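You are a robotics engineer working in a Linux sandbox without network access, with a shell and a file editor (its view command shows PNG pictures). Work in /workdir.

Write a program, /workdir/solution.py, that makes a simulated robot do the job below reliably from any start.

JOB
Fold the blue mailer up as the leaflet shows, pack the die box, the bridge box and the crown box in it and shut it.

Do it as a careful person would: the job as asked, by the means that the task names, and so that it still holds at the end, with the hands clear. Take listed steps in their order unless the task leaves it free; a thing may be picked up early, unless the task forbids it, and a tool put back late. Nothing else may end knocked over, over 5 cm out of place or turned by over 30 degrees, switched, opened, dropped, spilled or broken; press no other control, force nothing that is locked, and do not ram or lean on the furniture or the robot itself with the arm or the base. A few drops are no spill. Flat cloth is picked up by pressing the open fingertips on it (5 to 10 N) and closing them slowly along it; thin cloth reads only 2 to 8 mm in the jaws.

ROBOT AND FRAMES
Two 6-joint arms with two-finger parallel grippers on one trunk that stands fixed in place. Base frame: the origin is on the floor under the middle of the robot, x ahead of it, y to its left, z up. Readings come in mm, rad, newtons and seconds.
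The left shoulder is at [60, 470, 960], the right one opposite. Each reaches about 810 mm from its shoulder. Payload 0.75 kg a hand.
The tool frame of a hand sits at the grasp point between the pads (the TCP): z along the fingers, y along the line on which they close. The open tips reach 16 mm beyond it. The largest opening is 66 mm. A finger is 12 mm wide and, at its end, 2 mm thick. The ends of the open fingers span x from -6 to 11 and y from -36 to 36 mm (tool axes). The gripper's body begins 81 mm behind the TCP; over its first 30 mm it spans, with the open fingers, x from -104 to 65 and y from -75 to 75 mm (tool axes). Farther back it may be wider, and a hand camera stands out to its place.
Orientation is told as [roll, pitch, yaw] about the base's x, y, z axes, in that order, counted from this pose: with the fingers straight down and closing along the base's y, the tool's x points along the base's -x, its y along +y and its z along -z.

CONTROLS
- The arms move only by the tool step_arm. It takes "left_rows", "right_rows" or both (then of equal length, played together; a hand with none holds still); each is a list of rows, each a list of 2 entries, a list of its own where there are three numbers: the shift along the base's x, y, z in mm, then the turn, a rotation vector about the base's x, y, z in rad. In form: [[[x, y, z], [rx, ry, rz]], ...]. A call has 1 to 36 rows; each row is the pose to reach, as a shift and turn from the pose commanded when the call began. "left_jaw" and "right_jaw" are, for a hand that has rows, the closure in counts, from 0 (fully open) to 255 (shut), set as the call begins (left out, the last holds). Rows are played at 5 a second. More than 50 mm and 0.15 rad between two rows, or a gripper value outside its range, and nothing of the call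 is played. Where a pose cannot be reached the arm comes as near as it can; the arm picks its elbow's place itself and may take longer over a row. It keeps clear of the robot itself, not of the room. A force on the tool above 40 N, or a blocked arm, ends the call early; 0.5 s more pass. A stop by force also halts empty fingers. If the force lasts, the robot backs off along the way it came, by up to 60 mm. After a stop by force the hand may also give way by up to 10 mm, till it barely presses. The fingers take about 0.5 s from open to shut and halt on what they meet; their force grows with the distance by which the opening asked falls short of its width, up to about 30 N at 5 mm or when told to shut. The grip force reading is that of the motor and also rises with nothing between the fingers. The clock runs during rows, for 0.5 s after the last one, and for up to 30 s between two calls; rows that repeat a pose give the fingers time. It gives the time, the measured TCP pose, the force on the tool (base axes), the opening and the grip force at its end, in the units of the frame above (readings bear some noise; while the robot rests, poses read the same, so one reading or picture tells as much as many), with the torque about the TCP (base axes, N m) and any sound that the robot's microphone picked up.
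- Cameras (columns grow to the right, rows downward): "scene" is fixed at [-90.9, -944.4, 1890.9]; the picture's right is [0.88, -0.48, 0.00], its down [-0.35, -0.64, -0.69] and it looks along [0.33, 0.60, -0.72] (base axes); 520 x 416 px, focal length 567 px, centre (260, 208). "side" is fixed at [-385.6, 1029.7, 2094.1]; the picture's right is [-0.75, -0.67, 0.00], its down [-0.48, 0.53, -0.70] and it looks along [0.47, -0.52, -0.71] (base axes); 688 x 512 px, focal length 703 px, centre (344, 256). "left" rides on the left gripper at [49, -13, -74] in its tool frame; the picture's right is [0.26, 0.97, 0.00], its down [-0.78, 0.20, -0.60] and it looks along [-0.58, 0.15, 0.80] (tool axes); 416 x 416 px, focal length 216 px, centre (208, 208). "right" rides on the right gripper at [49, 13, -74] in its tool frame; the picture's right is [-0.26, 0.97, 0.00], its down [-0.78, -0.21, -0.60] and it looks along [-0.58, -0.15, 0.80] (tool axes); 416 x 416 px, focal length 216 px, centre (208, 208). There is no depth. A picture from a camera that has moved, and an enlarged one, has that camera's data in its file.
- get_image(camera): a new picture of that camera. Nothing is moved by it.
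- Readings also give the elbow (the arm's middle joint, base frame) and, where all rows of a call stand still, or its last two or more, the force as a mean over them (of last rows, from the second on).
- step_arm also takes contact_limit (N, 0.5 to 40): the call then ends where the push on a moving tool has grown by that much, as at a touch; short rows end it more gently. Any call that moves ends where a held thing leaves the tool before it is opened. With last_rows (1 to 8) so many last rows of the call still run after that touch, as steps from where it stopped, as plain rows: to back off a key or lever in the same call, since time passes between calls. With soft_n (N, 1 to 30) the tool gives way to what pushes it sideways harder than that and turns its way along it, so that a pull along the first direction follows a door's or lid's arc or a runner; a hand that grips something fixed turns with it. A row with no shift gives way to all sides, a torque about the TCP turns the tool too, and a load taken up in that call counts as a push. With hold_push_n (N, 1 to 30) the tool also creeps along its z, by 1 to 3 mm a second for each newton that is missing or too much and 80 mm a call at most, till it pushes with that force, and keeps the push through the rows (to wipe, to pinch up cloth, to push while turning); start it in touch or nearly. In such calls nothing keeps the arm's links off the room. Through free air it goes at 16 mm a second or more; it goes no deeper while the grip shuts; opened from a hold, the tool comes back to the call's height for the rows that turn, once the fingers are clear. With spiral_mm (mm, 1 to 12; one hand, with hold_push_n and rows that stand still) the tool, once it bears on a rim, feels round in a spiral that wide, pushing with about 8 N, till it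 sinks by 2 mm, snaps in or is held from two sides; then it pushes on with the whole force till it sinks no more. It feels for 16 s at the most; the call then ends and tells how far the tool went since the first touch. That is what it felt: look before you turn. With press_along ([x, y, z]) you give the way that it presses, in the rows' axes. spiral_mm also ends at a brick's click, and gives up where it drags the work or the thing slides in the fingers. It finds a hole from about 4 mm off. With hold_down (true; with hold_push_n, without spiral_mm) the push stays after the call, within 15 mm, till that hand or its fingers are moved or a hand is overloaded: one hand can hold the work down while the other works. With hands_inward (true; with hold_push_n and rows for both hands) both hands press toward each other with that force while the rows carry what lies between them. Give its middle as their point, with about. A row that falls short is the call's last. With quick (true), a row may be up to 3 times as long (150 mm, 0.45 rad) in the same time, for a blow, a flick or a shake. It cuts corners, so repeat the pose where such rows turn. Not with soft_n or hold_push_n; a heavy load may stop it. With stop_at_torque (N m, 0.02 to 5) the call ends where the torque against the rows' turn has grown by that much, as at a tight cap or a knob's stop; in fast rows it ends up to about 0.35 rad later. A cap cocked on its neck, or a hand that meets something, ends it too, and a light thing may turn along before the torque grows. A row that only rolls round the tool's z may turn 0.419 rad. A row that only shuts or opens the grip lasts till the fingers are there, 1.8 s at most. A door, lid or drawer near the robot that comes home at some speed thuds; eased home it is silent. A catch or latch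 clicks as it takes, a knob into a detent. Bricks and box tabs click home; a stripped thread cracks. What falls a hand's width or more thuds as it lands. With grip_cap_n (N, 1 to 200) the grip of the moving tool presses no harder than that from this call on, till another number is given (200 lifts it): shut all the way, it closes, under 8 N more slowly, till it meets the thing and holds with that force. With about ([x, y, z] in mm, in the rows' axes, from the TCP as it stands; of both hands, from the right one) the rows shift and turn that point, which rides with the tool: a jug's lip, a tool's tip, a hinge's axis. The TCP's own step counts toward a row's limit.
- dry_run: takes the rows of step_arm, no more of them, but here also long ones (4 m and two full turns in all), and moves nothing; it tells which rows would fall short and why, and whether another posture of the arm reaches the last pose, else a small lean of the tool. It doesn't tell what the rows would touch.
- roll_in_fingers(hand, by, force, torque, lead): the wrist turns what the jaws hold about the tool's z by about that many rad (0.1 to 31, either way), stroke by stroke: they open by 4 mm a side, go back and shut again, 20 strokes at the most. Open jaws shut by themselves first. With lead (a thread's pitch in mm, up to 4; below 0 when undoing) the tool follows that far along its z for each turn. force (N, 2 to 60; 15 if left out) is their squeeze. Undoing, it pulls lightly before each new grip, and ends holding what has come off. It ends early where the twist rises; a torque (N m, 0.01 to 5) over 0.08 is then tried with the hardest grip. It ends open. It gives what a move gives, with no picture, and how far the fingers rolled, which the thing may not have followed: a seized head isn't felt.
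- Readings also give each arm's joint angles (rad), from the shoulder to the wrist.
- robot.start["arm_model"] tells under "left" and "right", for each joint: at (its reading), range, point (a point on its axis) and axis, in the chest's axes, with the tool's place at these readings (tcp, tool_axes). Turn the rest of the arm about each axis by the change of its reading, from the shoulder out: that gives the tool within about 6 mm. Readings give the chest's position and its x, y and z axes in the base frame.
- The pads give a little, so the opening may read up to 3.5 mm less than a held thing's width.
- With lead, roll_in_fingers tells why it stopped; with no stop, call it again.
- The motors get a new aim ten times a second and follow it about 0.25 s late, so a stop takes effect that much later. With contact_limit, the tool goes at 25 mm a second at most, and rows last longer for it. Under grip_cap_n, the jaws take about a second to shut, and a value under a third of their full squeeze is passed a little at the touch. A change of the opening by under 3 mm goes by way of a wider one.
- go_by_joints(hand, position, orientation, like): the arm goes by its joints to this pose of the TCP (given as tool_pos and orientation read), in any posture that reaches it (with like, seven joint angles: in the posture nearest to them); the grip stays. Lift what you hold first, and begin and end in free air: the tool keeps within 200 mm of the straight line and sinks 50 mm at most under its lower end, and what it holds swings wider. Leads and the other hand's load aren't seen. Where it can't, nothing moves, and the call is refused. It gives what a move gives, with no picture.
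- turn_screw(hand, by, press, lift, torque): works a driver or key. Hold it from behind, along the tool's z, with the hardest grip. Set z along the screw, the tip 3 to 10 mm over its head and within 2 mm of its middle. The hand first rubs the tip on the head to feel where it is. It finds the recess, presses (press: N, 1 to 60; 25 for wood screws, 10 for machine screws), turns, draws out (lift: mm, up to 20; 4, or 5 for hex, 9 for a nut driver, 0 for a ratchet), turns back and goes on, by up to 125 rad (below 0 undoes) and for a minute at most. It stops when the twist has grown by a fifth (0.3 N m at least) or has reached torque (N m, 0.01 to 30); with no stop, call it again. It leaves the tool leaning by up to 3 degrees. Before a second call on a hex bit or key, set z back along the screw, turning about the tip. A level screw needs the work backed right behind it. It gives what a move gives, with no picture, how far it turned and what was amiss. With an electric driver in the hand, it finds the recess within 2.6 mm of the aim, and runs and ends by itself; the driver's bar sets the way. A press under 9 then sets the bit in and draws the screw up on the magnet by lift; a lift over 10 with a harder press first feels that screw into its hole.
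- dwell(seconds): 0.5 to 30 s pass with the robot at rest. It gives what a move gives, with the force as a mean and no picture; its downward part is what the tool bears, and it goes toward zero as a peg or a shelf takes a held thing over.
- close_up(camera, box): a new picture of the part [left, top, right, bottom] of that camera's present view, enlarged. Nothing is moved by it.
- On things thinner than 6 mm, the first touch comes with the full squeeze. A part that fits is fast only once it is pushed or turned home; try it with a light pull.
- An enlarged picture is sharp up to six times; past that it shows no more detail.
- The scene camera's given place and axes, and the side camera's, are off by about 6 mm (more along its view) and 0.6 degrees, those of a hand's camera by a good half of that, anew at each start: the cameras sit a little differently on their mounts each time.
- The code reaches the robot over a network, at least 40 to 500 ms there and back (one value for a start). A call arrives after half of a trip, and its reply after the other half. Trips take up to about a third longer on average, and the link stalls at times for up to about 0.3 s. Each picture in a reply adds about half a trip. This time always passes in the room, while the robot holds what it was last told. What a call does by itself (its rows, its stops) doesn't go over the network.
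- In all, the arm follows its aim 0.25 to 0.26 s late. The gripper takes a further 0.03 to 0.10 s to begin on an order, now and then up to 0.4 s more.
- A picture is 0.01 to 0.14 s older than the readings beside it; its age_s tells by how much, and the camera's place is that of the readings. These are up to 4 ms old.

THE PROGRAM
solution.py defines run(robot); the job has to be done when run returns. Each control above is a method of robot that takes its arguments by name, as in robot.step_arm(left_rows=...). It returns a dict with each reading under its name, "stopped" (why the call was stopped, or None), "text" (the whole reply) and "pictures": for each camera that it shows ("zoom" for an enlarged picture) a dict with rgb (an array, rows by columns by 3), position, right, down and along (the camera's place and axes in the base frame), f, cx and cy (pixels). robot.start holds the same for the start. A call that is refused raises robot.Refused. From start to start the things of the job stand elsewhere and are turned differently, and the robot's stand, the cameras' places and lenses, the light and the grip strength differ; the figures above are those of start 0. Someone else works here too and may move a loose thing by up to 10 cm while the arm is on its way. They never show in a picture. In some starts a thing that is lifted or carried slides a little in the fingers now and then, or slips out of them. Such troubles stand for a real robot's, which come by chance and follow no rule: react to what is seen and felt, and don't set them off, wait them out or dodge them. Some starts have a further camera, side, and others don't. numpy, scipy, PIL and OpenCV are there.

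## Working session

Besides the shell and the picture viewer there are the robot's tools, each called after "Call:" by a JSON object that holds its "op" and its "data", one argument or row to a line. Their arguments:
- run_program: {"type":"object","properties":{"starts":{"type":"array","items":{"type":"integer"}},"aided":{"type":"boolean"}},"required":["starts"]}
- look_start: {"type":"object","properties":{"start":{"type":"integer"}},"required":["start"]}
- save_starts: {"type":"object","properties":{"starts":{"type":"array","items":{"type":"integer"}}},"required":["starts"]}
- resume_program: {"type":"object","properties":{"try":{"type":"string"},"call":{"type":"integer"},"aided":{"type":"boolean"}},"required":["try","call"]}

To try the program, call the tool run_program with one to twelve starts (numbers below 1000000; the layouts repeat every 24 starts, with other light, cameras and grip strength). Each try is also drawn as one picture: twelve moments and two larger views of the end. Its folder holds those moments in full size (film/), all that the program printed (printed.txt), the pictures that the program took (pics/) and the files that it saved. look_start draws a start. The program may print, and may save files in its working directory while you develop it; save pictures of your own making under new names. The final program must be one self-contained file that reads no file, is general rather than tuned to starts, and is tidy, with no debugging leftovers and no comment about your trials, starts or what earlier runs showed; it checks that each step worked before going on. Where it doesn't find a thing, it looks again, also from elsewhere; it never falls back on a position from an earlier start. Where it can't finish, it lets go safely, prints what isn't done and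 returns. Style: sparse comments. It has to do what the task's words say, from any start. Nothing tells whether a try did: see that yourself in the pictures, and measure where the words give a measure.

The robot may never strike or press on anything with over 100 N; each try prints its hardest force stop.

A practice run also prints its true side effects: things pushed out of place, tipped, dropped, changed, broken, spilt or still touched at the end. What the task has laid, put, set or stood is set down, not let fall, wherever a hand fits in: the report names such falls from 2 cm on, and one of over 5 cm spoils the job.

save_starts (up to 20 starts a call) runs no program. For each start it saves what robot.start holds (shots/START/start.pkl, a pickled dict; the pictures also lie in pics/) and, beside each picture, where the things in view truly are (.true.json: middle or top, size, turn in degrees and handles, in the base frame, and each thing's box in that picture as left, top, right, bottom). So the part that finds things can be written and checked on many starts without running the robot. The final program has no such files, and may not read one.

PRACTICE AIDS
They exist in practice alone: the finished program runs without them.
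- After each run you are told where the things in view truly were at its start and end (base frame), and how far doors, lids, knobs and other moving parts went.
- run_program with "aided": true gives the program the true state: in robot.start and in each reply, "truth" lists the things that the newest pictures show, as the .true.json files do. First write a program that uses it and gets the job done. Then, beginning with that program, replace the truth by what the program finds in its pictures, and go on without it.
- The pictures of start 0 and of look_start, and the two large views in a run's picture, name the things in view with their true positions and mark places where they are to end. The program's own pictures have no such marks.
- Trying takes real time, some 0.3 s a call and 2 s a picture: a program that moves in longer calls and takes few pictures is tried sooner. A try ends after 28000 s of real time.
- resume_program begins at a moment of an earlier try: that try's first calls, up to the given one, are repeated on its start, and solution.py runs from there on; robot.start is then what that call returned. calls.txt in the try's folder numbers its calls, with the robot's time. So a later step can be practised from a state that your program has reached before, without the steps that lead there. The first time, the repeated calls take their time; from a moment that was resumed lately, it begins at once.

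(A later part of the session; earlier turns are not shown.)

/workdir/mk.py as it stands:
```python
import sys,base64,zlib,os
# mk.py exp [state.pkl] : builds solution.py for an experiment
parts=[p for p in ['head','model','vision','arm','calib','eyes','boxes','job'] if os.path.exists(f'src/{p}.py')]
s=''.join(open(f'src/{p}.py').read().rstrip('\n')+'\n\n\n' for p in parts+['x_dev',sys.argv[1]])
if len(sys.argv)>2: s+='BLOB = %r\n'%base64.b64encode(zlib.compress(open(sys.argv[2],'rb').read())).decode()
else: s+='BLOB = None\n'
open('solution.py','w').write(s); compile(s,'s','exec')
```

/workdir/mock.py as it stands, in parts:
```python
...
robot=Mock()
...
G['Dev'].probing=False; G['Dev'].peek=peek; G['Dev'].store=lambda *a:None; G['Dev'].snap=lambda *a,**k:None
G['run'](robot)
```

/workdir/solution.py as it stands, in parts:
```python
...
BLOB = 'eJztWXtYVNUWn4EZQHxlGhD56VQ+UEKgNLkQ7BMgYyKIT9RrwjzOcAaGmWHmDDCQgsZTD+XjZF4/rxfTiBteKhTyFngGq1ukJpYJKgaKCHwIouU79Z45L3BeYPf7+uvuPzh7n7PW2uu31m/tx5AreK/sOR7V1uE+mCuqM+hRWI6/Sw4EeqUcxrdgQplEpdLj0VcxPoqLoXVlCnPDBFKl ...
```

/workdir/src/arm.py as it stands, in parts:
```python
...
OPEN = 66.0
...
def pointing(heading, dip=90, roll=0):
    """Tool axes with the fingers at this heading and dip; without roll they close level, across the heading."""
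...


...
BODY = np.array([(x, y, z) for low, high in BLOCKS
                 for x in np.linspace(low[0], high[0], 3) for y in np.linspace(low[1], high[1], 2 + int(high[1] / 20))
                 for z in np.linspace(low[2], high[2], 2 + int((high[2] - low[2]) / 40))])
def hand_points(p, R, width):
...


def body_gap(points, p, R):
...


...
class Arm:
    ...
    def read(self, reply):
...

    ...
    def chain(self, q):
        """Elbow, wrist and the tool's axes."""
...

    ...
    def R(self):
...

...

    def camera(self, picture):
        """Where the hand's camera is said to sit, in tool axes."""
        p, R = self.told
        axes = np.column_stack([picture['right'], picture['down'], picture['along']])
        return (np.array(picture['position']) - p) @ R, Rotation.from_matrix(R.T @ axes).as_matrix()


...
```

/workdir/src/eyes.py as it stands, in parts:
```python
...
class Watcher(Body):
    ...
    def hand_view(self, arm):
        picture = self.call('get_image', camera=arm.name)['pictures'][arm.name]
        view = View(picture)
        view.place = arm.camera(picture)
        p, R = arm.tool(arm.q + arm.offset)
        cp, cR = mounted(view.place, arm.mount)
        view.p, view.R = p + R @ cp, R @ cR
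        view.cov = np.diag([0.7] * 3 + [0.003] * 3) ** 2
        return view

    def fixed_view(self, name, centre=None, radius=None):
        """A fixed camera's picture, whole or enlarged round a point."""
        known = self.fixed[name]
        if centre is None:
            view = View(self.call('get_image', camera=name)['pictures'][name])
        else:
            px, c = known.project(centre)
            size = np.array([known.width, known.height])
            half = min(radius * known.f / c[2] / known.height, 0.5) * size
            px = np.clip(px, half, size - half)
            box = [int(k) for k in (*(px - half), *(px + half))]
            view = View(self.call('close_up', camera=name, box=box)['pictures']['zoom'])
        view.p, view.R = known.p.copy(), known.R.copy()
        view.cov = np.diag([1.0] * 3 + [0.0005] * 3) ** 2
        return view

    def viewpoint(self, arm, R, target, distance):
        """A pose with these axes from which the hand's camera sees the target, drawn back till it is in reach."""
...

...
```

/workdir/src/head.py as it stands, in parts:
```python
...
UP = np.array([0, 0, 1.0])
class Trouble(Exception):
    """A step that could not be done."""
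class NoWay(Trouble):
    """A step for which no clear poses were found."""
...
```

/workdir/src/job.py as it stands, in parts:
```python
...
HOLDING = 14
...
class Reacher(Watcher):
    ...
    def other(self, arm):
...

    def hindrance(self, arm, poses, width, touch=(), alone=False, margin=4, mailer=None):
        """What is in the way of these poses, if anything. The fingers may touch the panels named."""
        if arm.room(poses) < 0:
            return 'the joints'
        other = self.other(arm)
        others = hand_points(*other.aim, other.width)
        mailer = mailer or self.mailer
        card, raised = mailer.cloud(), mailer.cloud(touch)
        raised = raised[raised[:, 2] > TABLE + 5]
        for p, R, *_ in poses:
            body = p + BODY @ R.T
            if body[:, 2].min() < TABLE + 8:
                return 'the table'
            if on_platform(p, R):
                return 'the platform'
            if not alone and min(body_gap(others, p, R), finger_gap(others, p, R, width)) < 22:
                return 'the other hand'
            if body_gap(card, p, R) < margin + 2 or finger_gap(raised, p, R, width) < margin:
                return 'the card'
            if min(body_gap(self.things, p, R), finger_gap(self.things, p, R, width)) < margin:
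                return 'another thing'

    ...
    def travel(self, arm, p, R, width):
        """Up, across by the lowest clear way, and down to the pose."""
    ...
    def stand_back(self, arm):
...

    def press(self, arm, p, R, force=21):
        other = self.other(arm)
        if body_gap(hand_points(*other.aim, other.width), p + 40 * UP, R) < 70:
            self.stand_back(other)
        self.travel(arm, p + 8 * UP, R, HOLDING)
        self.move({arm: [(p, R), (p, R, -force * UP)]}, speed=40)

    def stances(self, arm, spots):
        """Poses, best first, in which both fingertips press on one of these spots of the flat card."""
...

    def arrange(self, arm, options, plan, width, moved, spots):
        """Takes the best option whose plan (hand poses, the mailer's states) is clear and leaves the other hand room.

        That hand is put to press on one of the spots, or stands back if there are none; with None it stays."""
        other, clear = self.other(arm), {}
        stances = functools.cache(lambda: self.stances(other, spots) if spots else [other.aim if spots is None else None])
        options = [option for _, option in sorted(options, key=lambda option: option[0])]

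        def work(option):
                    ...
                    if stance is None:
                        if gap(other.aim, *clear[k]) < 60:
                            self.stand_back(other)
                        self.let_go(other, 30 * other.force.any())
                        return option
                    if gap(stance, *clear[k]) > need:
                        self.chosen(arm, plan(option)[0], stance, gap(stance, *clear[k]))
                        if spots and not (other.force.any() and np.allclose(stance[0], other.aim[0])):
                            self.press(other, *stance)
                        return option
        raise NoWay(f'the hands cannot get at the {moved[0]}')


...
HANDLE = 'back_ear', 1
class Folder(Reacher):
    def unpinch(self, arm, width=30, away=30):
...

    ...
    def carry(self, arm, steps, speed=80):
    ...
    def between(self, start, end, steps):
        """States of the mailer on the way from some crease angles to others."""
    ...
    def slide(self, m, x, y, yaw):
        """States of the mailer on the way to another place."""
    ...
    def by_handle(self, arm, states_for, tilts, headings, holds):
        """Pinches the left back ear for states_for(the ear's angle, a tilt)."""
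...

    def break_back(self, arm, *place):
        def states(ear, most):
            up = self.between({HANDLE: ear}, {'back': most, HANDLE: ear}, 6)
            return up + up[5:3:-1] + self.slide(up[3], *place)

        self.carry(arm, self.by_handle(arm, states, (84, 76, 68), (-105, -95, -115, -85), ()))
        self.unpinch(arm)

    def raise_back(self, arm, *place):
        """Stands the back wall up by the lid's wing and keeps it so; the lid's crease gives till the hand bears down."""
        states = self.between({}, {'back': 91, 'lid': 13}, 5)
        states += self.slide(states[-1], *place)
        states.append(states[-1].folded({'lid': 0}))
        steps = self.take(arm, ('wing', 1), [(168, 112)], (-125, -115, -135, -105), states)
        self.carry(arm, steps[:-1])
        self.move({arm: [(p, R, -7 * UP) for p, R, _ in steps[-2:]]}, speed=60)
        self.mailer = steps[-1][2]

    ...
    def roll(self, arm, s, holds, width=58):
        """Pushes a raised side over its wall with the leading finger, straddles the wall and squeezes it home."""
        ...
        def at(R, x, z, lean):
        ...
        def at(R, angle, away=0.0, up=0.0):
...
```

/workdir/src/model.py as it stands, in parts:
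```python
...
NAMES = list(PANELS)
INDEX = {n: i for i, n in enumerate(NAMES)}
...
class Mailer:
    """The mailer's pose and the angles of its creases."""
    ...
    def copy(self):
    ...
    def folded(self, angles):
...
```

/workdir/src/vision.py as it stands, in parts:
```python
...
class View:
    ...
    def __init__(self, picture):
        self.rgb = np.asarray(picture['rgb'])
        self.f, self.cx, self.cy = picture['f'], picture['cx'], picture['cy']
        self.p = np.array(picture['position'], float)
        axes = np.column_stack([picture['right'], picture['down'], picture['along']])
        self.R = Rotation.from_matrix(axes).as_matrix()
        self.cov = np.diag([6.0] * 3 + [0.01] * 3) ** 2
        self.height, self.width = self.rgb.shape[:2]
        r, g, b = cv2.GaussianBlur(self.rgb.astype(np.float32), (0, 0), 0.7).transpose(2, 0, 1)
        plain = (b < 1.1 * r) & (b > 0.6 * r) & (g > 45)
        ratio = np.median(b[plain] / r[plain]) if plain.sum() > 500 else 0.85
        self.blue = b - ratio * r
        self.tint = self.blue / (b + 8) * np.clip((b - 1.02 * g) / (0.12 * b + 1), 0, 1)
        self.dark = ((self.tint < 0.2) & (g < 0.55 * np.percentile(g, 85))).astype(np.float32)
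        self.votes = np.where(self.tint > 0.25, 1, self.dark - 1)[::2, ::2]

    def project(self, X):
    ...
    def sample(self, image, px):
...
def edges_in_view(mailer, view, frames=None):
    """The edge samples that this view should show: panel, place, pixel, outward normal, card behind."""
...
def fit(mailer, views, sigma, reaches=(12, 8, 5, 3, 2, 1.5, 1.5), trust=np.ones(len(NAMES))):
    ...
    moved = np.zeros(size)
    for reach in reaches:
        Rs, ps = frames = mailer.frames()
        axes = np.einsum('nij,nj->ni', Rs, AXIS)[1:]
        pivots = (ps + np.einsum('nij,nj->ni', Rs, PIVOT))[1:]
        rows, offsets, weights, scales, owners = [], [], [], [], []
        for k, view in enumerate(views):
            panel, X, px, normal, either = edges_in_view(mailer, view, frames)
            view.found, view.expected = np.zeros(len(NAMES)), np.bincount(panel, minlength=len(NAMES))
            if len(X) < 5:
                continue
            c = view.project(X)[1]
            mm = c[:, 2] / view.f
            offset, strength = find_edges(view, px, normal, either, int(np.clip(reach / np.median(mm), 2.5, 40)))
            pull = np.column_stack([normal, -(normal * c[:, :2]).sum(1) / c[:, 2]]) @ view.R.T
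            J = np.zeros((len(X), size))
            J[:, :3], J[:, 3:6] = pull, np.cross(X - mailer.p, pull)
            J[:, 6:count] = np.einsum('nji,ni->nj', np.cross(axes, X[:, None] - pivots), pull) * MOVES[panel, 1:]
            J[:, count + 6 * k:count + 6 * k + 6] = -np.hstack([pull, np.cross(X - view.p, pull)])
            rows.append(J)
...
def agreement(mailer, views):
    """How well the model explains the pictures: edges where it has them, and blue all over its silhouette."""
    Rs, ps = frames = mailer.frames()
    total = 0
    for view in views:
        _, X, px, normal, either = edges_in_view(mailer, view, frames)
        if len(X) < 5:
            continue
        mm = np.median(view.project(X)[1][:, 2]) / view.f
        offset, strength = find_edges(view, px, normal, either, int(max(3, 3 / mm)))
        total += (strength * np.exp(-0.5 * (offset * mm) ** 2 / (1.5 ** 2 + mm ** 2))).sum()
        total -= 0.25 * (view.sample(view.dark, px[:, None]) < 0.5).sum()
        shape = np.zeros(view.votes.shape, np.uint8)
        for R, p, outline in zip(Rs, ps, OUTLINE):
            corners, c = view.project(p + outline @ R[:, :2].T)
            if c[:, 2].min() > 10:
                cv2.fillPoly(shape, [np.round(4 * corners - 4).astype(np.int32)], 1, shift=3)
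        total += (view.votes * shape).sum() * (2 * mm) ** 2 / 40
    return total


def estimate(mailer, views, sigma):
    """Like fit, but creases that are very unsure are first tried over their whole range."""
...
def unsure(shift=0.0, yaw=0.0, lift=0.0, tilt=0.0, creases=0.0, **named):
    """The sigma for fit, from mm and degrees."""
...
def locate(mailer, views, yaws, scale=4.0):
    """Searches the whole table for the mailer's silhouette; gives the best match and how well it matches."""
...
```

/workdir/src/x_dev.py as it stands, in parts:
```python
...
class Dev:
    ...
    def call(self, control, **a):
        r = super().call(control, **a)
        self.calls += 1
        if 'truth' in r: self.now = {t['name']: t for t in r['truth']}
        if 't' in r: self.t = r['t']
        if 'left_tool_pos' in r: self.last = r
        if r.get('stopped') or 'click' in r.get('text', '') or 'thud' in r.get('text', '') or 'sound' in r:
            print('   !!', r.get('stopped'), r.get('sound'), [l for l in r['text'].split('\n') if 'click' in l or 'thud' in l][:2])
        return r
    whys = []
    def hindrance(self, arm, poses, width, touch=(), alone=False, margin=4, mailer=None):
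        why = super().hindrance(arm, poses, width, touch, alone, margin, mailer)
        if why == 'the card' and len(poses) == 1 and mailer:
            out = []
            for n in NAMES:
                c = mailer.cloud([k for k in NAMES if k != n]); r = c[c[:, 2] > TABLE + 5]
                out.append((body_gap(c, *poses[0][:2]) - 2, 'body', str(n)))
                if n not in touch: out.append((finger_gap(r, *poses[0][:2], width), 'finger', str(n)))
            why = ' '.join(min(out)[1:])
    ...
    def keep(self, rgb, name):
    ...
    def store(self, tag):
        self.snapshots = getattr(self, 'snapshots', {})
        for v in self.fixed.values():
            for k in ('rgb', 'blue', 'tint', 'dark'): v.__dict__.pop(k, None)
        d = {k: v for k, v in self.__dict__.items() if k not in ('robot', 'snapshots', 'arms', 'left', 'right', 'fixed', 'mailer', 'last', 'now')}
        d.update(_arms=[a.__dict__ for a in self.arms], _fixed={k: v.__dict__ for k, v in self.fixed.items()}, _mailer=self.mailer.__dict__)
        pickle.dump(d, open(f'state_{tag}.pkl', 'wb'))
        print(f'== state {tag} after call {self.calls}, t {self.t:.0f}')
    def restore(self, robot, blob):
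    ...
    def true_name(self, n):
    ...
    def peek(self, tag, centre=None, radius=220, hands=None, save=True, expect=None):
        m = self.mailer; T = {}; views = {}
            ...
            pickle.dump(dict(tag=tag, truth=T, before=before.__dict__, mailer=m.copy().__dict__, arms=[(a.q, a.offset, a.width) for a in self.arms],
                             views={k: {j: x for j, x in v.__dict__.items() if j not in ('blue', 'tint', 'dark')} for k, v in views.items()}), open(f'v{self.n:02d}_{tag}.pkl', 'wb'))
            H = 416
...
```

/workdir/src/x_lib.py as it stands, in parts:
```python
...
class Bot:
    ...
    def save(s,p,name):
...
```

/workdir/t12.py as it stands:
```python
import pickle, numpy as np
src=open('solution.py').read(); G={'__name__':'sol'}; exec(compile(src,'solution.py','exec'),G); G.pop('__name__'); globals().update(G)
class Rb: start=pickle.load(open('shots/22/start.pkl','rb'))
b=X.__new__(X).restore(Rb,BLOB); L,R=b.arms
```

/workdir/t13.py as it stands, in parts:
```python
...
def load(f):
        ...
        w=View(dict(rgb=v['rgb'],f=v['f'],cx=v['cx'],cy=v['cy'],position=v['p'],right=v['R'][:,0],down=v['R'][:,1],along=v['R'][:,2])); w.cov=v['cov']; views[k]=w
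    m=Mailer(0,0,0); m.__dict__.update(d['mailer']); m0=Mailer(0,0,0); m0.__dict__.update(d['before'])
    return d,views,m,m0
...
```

View /workdir/o.png

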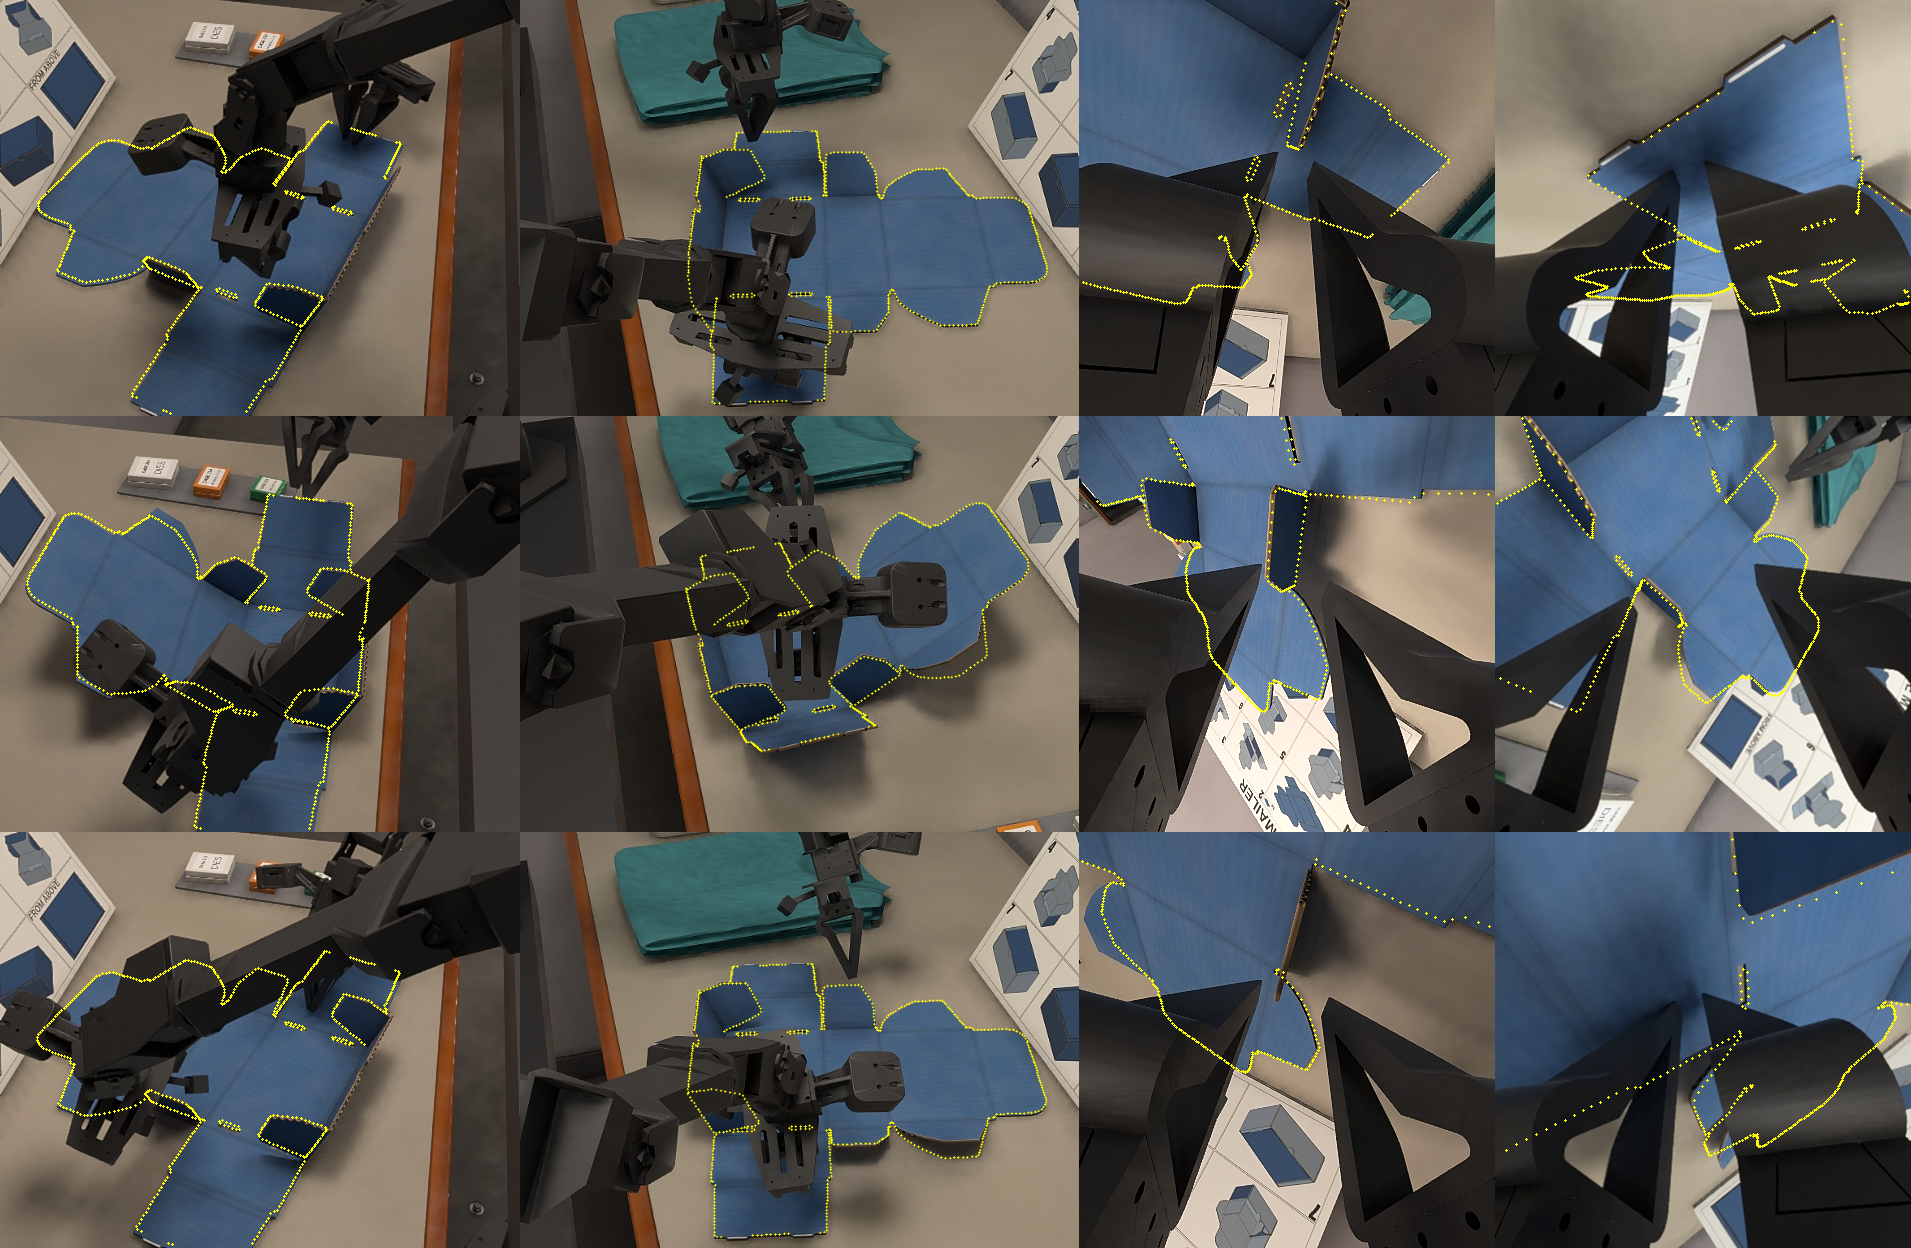

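```bash
cd /workdir && cat > t17.py <<'E'
__name__='x'; exec(open('t13.py').read())
f,n=sys.argv[1],eval(sys.argv[2])
d,views,m,m0=load(f); a0=m[n]
if 'v20_back' in f: m['back']=31
ims=[]
for k,v in views.items():
    votes=v.votes; r=[];e=[]
    for a in np.arange(-30,31,5)+a0:
        t=m.folded({n:a}); v.votes=0*votes; x=agreement(t,[v]); v.votes=votes; e.append(x); r.append(agreement(t,[v])-x)
    print(k,np.round(np.array(e)-e[6]),np.round(np.array(r)-r[6]))
    ims.append(cv2.resize((votes*127+127).astype(np.uint8),(votes.shape[1]*416//votes.shape[0],416),interpolation=0))
Image.fromarray(np.hstack(ims)).save('o.png')
E
python t17.py runs/045_start22/v13_twist.pkl "('front_ear',1)"; python t17.py runs/049_start22/v20_back.pkl "('back_ear',1)";python t17.py runs/048_start22/v17_tip.pkl "('back_ear',-1)"
```

```text
scene [ -4.  -3.  -3.   2.  10.  10.   0.  -7.  -7.  -9. -10. -10. -10.] [  2.   2.   2.   2.   0.   0.   0. -11. -15. -20. -26. -31. -31.]
side [-21. -21. -20. -18. -14.  -4.   0.  -2. -11. -15. -16. -17. -18.] [-10.  -9.  -6.  -6.  -5.  -4.   0.   4.   5.   5.   4.   7.  10.]
left [-10. -10.  -7.  -8.  -9.  -8.   0.  -3.  -2.  -5.  -4.  -2.  -1.] [ -8.  -6.  -6.  -7.  -5.  -3.   0.  -4.  41. 100. 118.  93.  92.]
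right [-0. -0. -0. -0. -0. -0.  0.  0.  0.  0.  0.  0.  0.] [ 50.  49.  43.  39.  27.  17.   0. -26. -33. -41. -60. -80. -99.]
scene [ 1.  1. -0. -0. -0.  1.  0. -0. -1. -1. -1. -1. -2.] [ 9.  9. 66. 65. 66.  0.  0.  0. -0. -0. -1. -1. -1.]
side [-1. -1. -1. -0. -0. -0.  0.  0.  0. -0. -1. -1. -2.] [-0. -0. -0. -1. -1. -0.  0. -0.  0.  1.  1.  0.  1.]
left [  0.  -2.  -5.  -5.  -3.   0.   0. -10. -10. -10. -10. -11. -11.] [ 52.  44. 196. 192.  15.   0.   0.   0.  -3.  -3.  -3.  -3.  -7.]
right [-0.  3.  4.  5.  4.  3.  0. -3. -3. -3. -4. -5. -6.] [ 19.  20.  20.  10.   0.  -1.   0. -11. -30. -44. -52. -55. -71.]
scene [ 6.  5.  5.  4.  3.  2.  0. -0. -0. -1. -1. -1. -1.] [-6.  1.  1.  0.  0.  0.  0. -0. -1. -1. -1. -1. -1.]
side [ -8.  -4.  -3.  -2.  -0.   2.   0.  -4.  -6. -12. -12. -19. -20.] [ -6.  -2.  -0.  -0.  -0.   0.   0.  -2.  -9.  34.  33. -28. -28.]
left [-6. -5. -5. -4. -2. -1.  0. -1. -2. -4. -4. -5. -5.] [-15. -13.  -9.  -7.   0.   1.   0.   7.   7.   6.   6.   4.   4.]
right [-6. -7. -7. -7. -7. -6.  0. -6. -6. -4. -5. -3. -3.] [-10. -72. -72. -70. -69. -40.   0.  14. -13. -40.  23. 286. 284.]
```

View /workdir/o.png

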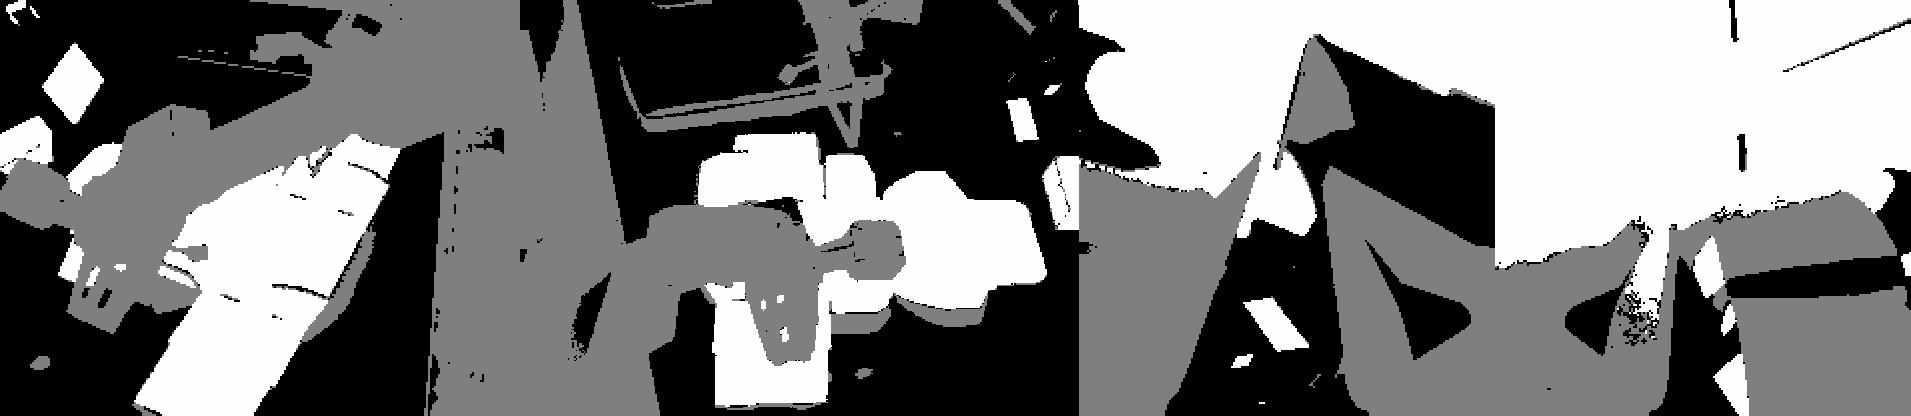

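```bash
cd /workdir && python - <<'E'
s=open('src/vision.py').read()
s=s.replace('''        self.dark = ((self.tint < 0.2) & (g < 0.55 * np.percentile(g, 85))).astype(np.float32)
        self.votes = np.where(self.tint > 0.25, 1, self.dark - 1)[::2, ::2]
''','''        self.dim = g < 0.75 * np.percentile(g, 85)
        self.cover([])

    def cover(self, balls):
        """Marks what the arms may hide; they are given as groups of balls: centres and radius."""
        mask = np.zeros(self.tint.shape, np.uint8)
        for centres, radius in balls:
            px, c = self.project(centres)
            for centre, depth in zip(px[c[:, 2] > 15], c[c[:, 2] > 15, 2]):
                cv2.circle(mask, centre.astype(int).tolist(), int(radius * self.f / depth), 1, -1)
        self.dark = (mask & (self.tint < 0.2) & self.dim).astype(np.float32)
        self.votes = np.where(self.tint > 0.25, 1, self.dark - 1)[::2, ::2]
''')
s=s.replace("        mm = np.median(view.project(X)[1][:, 2]) / view.f\n","        mm = np.linalg.norm(mailer.p - view.p) / view.f\n")
s=s.replace("(2 * mm) ** 2 / 40","(2 * mm) ** 2 / 80")
open('src/vision.py','w').write(s)
s=open('src/arm.py').read()
s=s.replace('''    def camera(self, picture):''','''    def balls(self):
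        elbow, wrist, _ = self.chain(self.q + self.offset)
        hand = hand_points(self.p, self.R, self.width)
        links = np.vstack([np.linspace(self.shoulder, elbow, 10), np.linspace(elbow, wrist, 10)])
        return [(links, 75), (hand[:len(BODY)], 30), (hand[len(BODY):], 16)]

    def camera(self, picture):''')
open('src/arm.py','w').write(s)
s=open('src/eyes.py').read()
s=s.replace('''        view.cov = np.diag([0.7] * 3 + [0.003] * 3) ** 2
''','''        view.cov = np.diag([0.7] * 3 + [0.003] * 3) ** 2
        view.cover(self.left.balls() + self.right.balls())
''').replace('''        view.cov = np.diag([1.0] * 3 + [0.0005] * 3) ** 2
''','''        view.cov = np.diag([1.0] * 3 + [0.0005] * 3) ** 2
        view.cover(self.left.balls() + self.right.balls())
''')
open('src/eyes.py','w').write(s)
s=open('src/x_dev.py').read()
s=s.replace("('rgb', 'blue', 'tint', 'dark')","('rgb', 'blue', 'tint', 'dark', 'dim', 'votes')").replace("('blue', 'tint', 'dark')}","('blue', 'tint', 'dark', 'dim', 'votes')}")
open('src/x_dev.py','w').write(s)
s=open('t13.py').read()
s=s.replace("    m=Mailer(0,0,0); m.__dict__","    for a,(q,o,w) in zip(b.arms,d['arms']): a.q,a.offset,a.width=q,o,w\n    for v in views.values(): v.cover(L.balls()+R.balls())\n    m=Mailer(0,0,0); m.__dict__")
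open('t13.py','w').write(s)
E
python mk.py e14 runs/049_start22/state_half.pkl; sed -i "s/    known=/    if 'v20_back' in f: m['back']=31\n    known=/" t15.py; python t15.py;python t17.py runs/048_start22/v17_tip.pkl "('back_ear',-1)"
```

```text
044 v09_tip.pkl [-0.3  0.1] -0.5 {"('back_ear', 1)": -3} [-0.6  0.1] -0.4 {"('back_ear', 1)": -4} [-0.5  0. ] -0.4 {"('back_ear', 1)": -4} ['103/514', '191/302', '152/481'] 9.3s back 0
045 v10_sweep.pkl [0.5 2.2] -0.5 {} [-0.3  5.9] -0.8 {"('back_ear', -1)": 4} [-1.1  6.4] -0.8 {"('back_ear', -1)": 3} ['247/398', '11/145', '15/253'] 4.7s back 1
045 v13_twist.pkl [-0.2  0.5] 0.2 {} [-0.5  1.5] 0.2 {"('front_ear', 1)": -4} [0.2 4.2] 0.1 {} ['211/440', '46/254', '81/426'] 4.3s back 0
045 v16_twist.pkl [-0.4 -0.1] 0.0 {"('front_ear', 1)": -5} [-0.5 -0.2] 0.0 {"('front_ear', 1)": -6, "('front_ear', -1)": -3} [-0.5 -0.2] 0.0 {"('front_ear', 1)": -6} ['268/479', '140/338', '77/259'] 6.0s back -1
045 v19_tip.pkl [ 0.1 -0. ] -0.2 {} [ 0. -0.] -0.1 {} [ 0.  -0.1] -0.1 {} ['112/482', '144/325', '126/374'] 9.5s back 5
045 v20_sweep.pkl [-0.6  0.9] 0.3 {} [0.5 3.7] -0.1 {'front': -4} [0.4 3.7] -0.0 {'front': -3} ['312/477', '82/211', '54/212'] 2.1s back 6
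045 v21_end.pkl [-1. -0.] 0.1 {'back': -4, "('back_ear', 1)": -3} [-1.4 -0.3] 0.2 {'back': -3, "('back_ear', 1)": -3} [-0.   2.9] -0.2 {'back': -3} ['300/480', '86/212', '49/518'] 1.8s back 3
047 v21_tip.pkl [-0.4 -0.1] 0.2 {} [-0.5  0.6] 0.2 {} [-0.6  0.6] 0.2 {} ['113/482', '76/176', '143/348'] 4.8s back 2
048 v17_tip.pkl [0.1 0.6] -0.4 {} [-1.   0.5] -0.5 {"('outer', -1)": -5} [-0.9  0.4] -0.5 {"('outer', -1)": -5} ['132/484', '63/177', '51/240'] 4.2s back 1
049 v18_sweep.pkl [0.6 1.1] -0.3 {} [0.6 1.6] -0.2 {} [0.6 1.5] -0.2 {} ['110/481', '170/490', '97/529'] 2.8s back -0
049 v19_scoop.pkl [-0.1  1.2] -0.4 {"('front_ear', 1)": -3, "('inner', -1)": 3} [-1.4  2.9] -0.6 {"('back_ear', -1)": -3} [-1.7  3.3] -0.7 {"('back_ear', -1)": -3, "('outer', -1)": -3, "('inner', -1)": 8} ['225/481', '46/212', '177/470'] 2.2s back 0
049 v20_back.pkl [-0.6  0.5] 0.5 {} [-1.2  0.8] 0.5 {} [-0.5  1.2] 0.4 {} ['110/521', '96/293', '193/373'] 2.2s back 31
049 v21_back.pkl [-1.2  1. ] -0.7 {"('back_ear', 1)": -3} [0.  0.9] -0.2 {} [-1.4  1.5] -0.7 {} ['195/512', '36/153', '5/273'] 2.5s back 82
scene [ 6.  5.  5.  4.  3.  2.  0. -0. -0. -1. -1. -1. -1.] [ 0.  0.  0.  0.  0.  0.  0. -0. -0. -0. -0. -1. -1.]
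side [-16. -16. -15. -15. -13. -10.   0. -15. -16. -17. -17. -27. -28.] [-15. -12. -10.  -8.  -4.  -2.   0.  -2.  -6. -10. -10. -10. -10.]
left [-6. -5. -5. -4. -2. -1.  0. -1. -2. -3. -4. -4. -5.] [-3. -2. -1. -0. -0.  0.  0.  0. -0. -0. -0. -1. -1.]
right [-6. -7. -7. -8. -8. -8.  0. -5. -4. -4. -4. -3. -3.] [-3. -3. -3. -3. -3. -1.  0. -1. -4. -6. -7. -7. -7.]
```

```bash
cd /workdir && python - <<'E'
s=open('src/vision.py').read()
s=s.replace('''            view.found, view.expected = np.zeros(len(NAMES)), np.bincount(panel, minlength=len(NAMES))
            if len(X) < 5:
                continue
''','''            view.found, view.expected = np.zeros((2, len(NAMES)))
            if len(X) < 5:
                continue
            view.expected = np.bincount(panel, view.sample(view.dark, (px + 3 * normal)[:, None])[:, 0] < 0.5, len(NAMES))
''')
s+='''

def share_found(views):
    return sum(view.found.sum() for view in views) / (sum(view.expected.sum() for view in views) + 30)
'''
open('src/vision.py','w').write(s)
s=open('src/job.py').read()
s=s.replace('''    def press(self, arm''','''    def overlook(self, arm, turned=0):
        """Takes the open hand to where its camera has the whole mailer before it."""
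        for distance, dip, heading in itertools.product((220, 270, 330), (85, 70), (75, 95, 55)):
            pose = self.viewpoint(arm, pointing(-(heading + turned) * arm.side, dip), self.mailer.at(0, 10 * arm.side, 30), distance)
            if not self.hindrance(arm, [pose], OPEN, margin=25):
                return self.travel(arm, *pose, OPEN)

    def look(self, arm, moved=None, shift=6):
        """Finds anew how the mailer lies; moved: the angles that some creases are now thought to have."""
        self.mailer = self.mailer.folded(moved or {})
        sigma = unsure(shift, shift / 2, creases=2)
        sigma[[5 + INDEX[name] for name in moved or ()]] = 0.22
        for turned in (0, 30, -30):
            if arm:
                self.overlook(arm, turned)
            views = [self.fixed_view(name, self.mailer.at(40, 0, 50), 260) for name in self.trusted]
            views += [self.hand_view(hand) for hand in self.arms if hand is arm or not arm]
            for lost in (False, True):
                m, seen = self.mailer.copy(), [copy.copy(view) for view in views]
                if lost:
                    m = locate(m, seen, m.yaw + np.radians(np.arange(-60, 61, 5)))[0]
                estimate(m, seen, sigma)
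                self.saw(m, seen)
                if share_found(seen) > 0.4:
                    self.mailer = m
                    return m
        raise Trouble('the mailer was lost from sight')

    def press(self, arm''')
a=s.index("    def break_back("); e=s.index("    def raise_back(")
s=s[:a]+'''    def break_back(self, arm, holds):
        def states(ear, most):
            up = self.between({HANDLE: ear}, {'back': most, HANDLE: ear}, 6)
            return up + up[5:2:-1]

        self.carry(arm, self.by_handle(arm, states, (88, 82, 76, 68), (-105, -95, -115, -85), holds))
        self.unpinch(arm)

'''+s[e:]
s=s.replace('''(-125, -115, -135, -105), states)
''','''(-125, -115, -135, -105), states, None)
        self.stand_back(self.other(arm))
''')
open('src/job.py','w').write(s)
s=open('src/x_dev.py').read()
s=s.replace("        if 'truth' in r: self.now = {t['name']: t for t in r['truth']}\n","        if 'truth' in r:\n            self.now = {t['name']: t for t in r['truth']}\n            self.T = {**(self.T if control in ('get_image', 'close_up') else {}), **self.now} if control in ('get_image', 'close_up') else {}\n")
s=s.replace("    whys = []\n","""    whys = []; T = {}
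    def saw(self, m, views):
        T = self.T; t = T.get('blue mailer'); ab = lambda n: n[:2] if isinstance(n, str) else 'rl'[n[1] > 0] + ''.join(w[0] for w in n[0].split('_'))
        out = []
        for n in NAMES[1:]:
            k = T.get(self.true_name(n), {}).get('now')
            if abs(m[n] - self.said.get(n, 0)) > 4 or k is not None and abs(k - m[n]) > 3.5:
                out.append(f"{ab(n)}={m[n]:.0f}" + (f"({k:.0f})" if k is not None and abs(k - m[n]) > 2 else '?' if k is None and T else ''))
                self.said = {**self.said, n: m[n]}
        print(f"  saw z{self.n} #{self.calls} t{self.t:.0f} {m.p[:2]} {np.degrees(m.yaw):.1f}", f"e{(m.p - t['centre'])} {np.degrees(m.yaw) - t['yaw'] - 90:.1f}" if t else '', f"{share_found(views):.2f}", *out)
        pickle.dump(dict(tag='look', truth=T, before=self.mailer.__dict__, mailer=m.copy().__dict__, arms=[(a.q, a.offset, a.width) for a in self.arms],
                         views={k: {j: x for j, x in v.__dict__.items() if j not in ('blue', 'tint', 'dark', 'dim', 'votes')} for k, v in enumerate(views)}), open(f'v{self.n:02d}.pkl', 'wb'))
        ims = []
        for v in views:
            im = v.rgb.copy()
            for p in edges_in_view(m, v)[2][::2]: cv2.circle(im, np.round(p - .5).astype(int).tolist(), 1, (255, 255, 0), -1)
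            ims.append(cv2.resize(im, (v.width * 416 // v.height, 416)))
        self.keep(np.hstack(ims), 'look')
    said = {}
""")
open('src/x_dev.py','w').write(s)
s=open('mock.py').read()
s=s.replace("G['run'](robot)","""def look(self,arm,moved=None,shift=6):
    self.mailer=self.mailer.folded(moved or {})
    if arm: self.overlook(arm)
    print('  look t',round(robot.t)); return self.mailer
G['Dev'].look=look
G['run'](robot)""")
open('mock.py','w').write(s)
E
cat > src/e14.py <<'E'
class X(Dev, Folder): pass
def run(robot):
    b = X.__new__(X).restore(robot, BLOB); L, R = b.arms; o = 'outer', -1
    b.probing = False; b.T = {}; b.mailer['wing', -1] = 20
    b.break_back(L, [(-10, -45), (-15, -30), (0, -20)]); b.look(L, {'back': 33, HANDLE: 62}); b.store('half')
    b.raise_back(L, 370, 122, 0); b.look(R, {'back': 88, 'lid': 2}); b.store('back')
    b.probing = not hasattr(robot, 'cmd')
    b.roll(R, -1, None); b.store('rolled')
E
python mk.py e14 runs/049_start22/state_scooped.pkl && python mock.py
```

```text
       Counter({'the joints': 5, 'the table': 3})
       Counter({'the joints': 5, 'the table': 3})
       Counter({'the joints': 5, 'the table': 3})
       Counter({'the joints': 5, 'the table': 3})
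       Counter({'the joints': 5, 'the table': 3})
       Counter({'the joints': 4, 'the table': 3, None: 1})
       Counter({'the joints': 5, 'the table': 3})
       Counter({'the table': 3, 'the joints': 3, None: 2})
       Counter({'the table': 5, 'the joints': 2, None: 1})
       Counter({None: 3, 'the joints': 3, 'the table': 2})
       Counter({None: 3, 'the table': 3, 'the joints': 2})
       Counter({'the table': 4, None: 2, 'the joints': 2})Traceback (most recent call last):
  File "/workdir/mock.py", line 79, in <module>
    G['run'](robot)
    ~~~~~~~~^^^^^^^
  File "solution.py", line 1484, in run
    b.break_back(L, [(-10, -45), (-15, -30), (0, -20)]); b.look(L, {'back': 33, HANDLE: 62}); b.store('half')
    ~~~~~~~~~~~~^^^^^^^^^^^^^^^^^^^^^^^^^^^^^^^^^^^^^^^
  File "solution.py", line 1230, in break_back
    self.carry(arm, self.by_handle(arm, states, (88, 82, 76, 68), (-105, -95, -115, -85), holds))
                    ~~~~~~~~~~~~~~^^^^^^^^^^^^^^^^^^^^^^^^^^^^^^^^^^^^^^^^^^^^^^^^^^^^^^^^^^^^^^
  File "solution.py", line 1184, in by_handle
    raise NoWay('the back ear is out of reach')
sol.NoWay: the back ear is out of reach
```

```bash
cd /workdir && python - <<'E'
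s=open('src/job.py').read()
a=s.index("    def break_back("); e=s.index("    def raise_back(")
s=s[:a]+'''    def break_back(self, arm, holds, *place):
        """Works the back crease by the ear and slides the mailer on; the other hand keeps it from tipping back."""
        def states(ear, most):
            up = self.between({HANDLE: ear}, {'back': most, HANDLE: ear}, 6)
            return up + up[5:3:-1] + self.slide(up[3], *place)

        self.carry(arm, self.by_handle(arm, states, (84, 76, 68), (-105, -95, -115, -85), ()))
        self.hold(self.other(arm), holds)
        self.unpinch(arm)

'''+s[e:]
s=s.replace('''        other = self.other(arm)
        if body_gap(hand_points(*other.aim, other.width), p + 40 * UP, R) < 70:
            self.stand_back(other)
        self.travel(arm, p + 8''','''        self.travel(arm, p + 8''')
s=s.replace('''                            self.press(other, *stance)
''','''                            if body_gap(hand_points(*arm.aim, arm.width), stance[0] + 40 * UP, stance[1]) < 70:
                                self.stand_back(arm)
                            self.press(other, *stance)
''')
s=s.replace('''    def arrange(''','''    def hold(self, arm, spots):
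        for stance in self.stances(arm, spots):
            if not self.hindrance(arm, [stance], HOLDING, margin=8):
                return self.press(arm, *stance, force=10)
        raise NoWay('there is no place to hold the mailer down')

    def arrange(''')
open('src/job.py','w').write(s)
E
sed -i 's/(0, -20)\]); b.look/(0, -20)], 370, 122, 0); b.look/' src/e14.py
python mk.py e14 runs/049_start22/state_scooped.pkl && python mock.py
```

```text
       Counter({'the joints': 7, 'the table': 1})
       Counter({'the joints': 5, 'the table': 3})
   MOCK call 223 left body near front
  look t 32
     left z[-0.35, -0.91, -0.23]>[0.01, -0.91, -0.42] x[ 0.8 -0.4  0.5] other at[-10.  -45.    2.4] z[0.03, 0.17, -0.98] gap 77
  look t 62
     right z[0.31, 0.23, -0.92]>[0.31, 0.03, -0.95] x[ 1.  -0.1  0.3] other at[ 54.5 112.  111.5] z[0.01, -0.91, -0.42] gap 102
  peek roll t 71
  peek roll t 73
  peek roll t 75
  peek roll t 76
  peek roll t 77
```

Call:
{"op": "resume_program", "data": {
  "try": "049_start22",
  "call": 222,
  "aided": true
}}

```text
start 22: the program crashed; ended at 488 s after 17 calls; force stops 0; side effects: case mailer is still touched; picture: runs/051_start22/film.png
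truly, at the start (base frame, mm): blue mailer middle [374.0, 163.0, 741.0], turned -80.0 degrees; die box middle [587.0, -188.0, 755.0], turned -87.0 degrees; blue mailer inside top [378.0, 164.0, 743.0], turned -80.0 degrees; bridge box middle [502.0, -183.0, 754.0], turned -94.0 degrees; crown box middle [422.0, -178.0, 754.0], turned -100.0 degrees; blue mailer front wall middle [286.0, 148.0, 741.0], turned to 0.0 degrees (shut 90.0, open 0.0); blue mailer right front ear middle [306.0, 40.0, 741.0], turned to -0.0 degrees (shut 90.0, open 0.0); blue mailer right outer wall middle [395.0, 44.0, 741.0], turned to -0.0 degrees (shut 90.0, open 0.0); blue mailer right wall top middle [401.0, 9.0, 741.0], turned to 0.0 degrees (shut 90.0, open 0.0); blue mailer back wall middle [461.0, 179.0, 741.0], turned to 0.0 degrees (shut 90.0, open 0.0); blue mailer left front ear middle [268.0, 256.0, 741.0], turned to -0.0 degrees (shut 90.0, open 0.0); blue mailer right back ear middle [479.0, 70.0, 741.0], turned to 0.0 degrees (shut 90.0, open 0.0); blue mailer left outer wall middle [353.0, 282.0, 741.0], turned to -0.0 degrees (shut 90.0, open 0.0); blue mailer right inner wall middle [407.0, -26.0, 741.0], turned to 0.0 degrees (shut 90.0, open 0.0); blue mailer left wall top middle [346.0, 318.0, 741.0], turned to 0.0 degrees (shut 90.0, open 0.0); blue mailer left back ear middle [441.0, 287.0, 741.0], turned to 0.0 degrees (shut 90.0, open 0.0)
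truly, at the end (base frame, mm): blue mailer middle [372.0, 123.0, 741.0], turned -90.0 degrees; die box middle [587.0, -188.0, 755.0], turned -87.0 degrees; blue mailer inside top [376.0, 123.0, 743.0], turned -90.0 degrees; bridge box middle [502.0, -183.0, 754.0], turned -94.0 degrees; crown box middle [422.0, -178.0, 754.0], turned -100.0 degrees; blue mailer right front ear middle [327.0, 34.0, 780.0], turned to 81.7 degrees (shut 90.0, open 0.0); blue mailer front wall middle [303.0, 123.0, 771.0], turned to 67.1 degrees (shut 90.0, open 0.0); blue mailer right outer wall middle [373.0, 9.0, 761.0], turned to 36.3 degrees (shut 90.0, open 0.0); blue mailer right back ear middle [444.0, 38.0, 779.0], turned to 87.6 degrees (shut 90.0, open 0.0); blue mailer right wall top middle [373.0, -20.0, 782.0], turned to 1.1 degrees (shut 90.0, open 0.0); blue mailer back wall middle [457.0, 124.0, 758.0], turned to 30.3 degrees (shut 90.0, open 0.0); blue mailer left front ear middle [326.0, 213.0, 780.0], turned to 78.3 degrees (shut 90.0, open 0.0); blue mailer right inner wall middle [373.0, -48.0, 804.0], turned to 1.1 degrees (shut 90.0, open 0.0); blue mailer left back ear middle [444.0, 219.0, 777.0], turned to 64.6 degrees (shut 90.0, open 0.0); blue mailer left outer wall middle [372.0, 244.0, 742.0], turned to 0.0 degrees (shut 90.0, open 0.0); blue mailer left wall top middle [372.0, 280.0, 742.0], turned to -0.0 degrees (shut 90.0, open 0.0)
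truly, parts that move: blue mailer front wall turns from 90 (shut) to 0 (open) degrees: 0 at the start, 0 to 68.4 on the way, 67.1 at the end; blue mailer right front ear turns from 90 (shut) to 0 (open) degrees: -0 at the start, -0 to 86.7 on the way, 81.7 at the end; blue mailer right outer wall turns from 90 (shut) to 0 (open) degrees: -0 at the start, -0.1 to 83.9 on the way, 36.3 at the end; blue mailer right wall top turns from 90 (shut) to 0 (open) degrees: 0 at the start, 0 to 5.1 on the way, 1.1 at the end; blue mailer back wall turns from 90 (shut) to 0 (open) degrees: 0 at the start, -0.1 to 41.4 on the way, 30.3 at the end; blue mailer left front ear turns from 90 (shut) to 0 (open) degrees: -0 at the start, -0 to 78.3 on the way, 78.3 at the end; blue mailer right back ear turns from 90 (shut) to 0 (open) degrees: 0 at the start, 0 to 165.3 on the way, 87.6 at the end; blue mailer left outer wall turns from 90 (shut) to 0 (open) degrees: -0 at the start, -0 to 0.2 on the way, 0 at the end
       Counter({'the joints': 7, 'the table': 1})
       Counter({'the joints': 5, 'the table': 3})
  saw z20 #239 t486 [372.9 120.8] 0.0 e[ 0.9 -2.2  0.5] 0.0 0.92 fr=67 ba=30 lfe=78 lbe=65 rfe=82 rbe=87 rw=22? ro=37
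== state half after call 239, t 486
       Counter({'the joints': 7, 'the table': 1})
Traceback (most recent call last):
  File "solution.py", line 1492, in run
    b.raise_back(L, 370, 122, 0); b.look(R, {'back': 88, 'lid': 2}); b.store('back')
    ~~~~~~~~~~~~^^^^^^^^^^^^^^^^
  File "solution.py", line 1245, in raise_back
    steps = self.take(arm, ('wing', 1), [(168, 112)], (-125, -115, -135, -105), states, None)
  File "solution.py", line 1132, in take
    before, first, *poses = plan(self.arrange(arm, options, plan, 6, [name, *touch], holds))[0]
                                 ~~~~~~~~~~~~^^^^^^^^^^^^^^^^^^^^^^^^^^^^^^^^^^^^^^^^^^^^^^
  File "solution.py", line 1417, in arrange
    try: return super().arrange(*a)
                ~~~~~~~~~~~~~~~^^^^
  File "solution.py", line 1104, in arrange
    raise NoWay(f'the hands cannot get at the {moved[0]}')
<run_path>.NoWay: the hands cannot get at the ('wing', 1)
```

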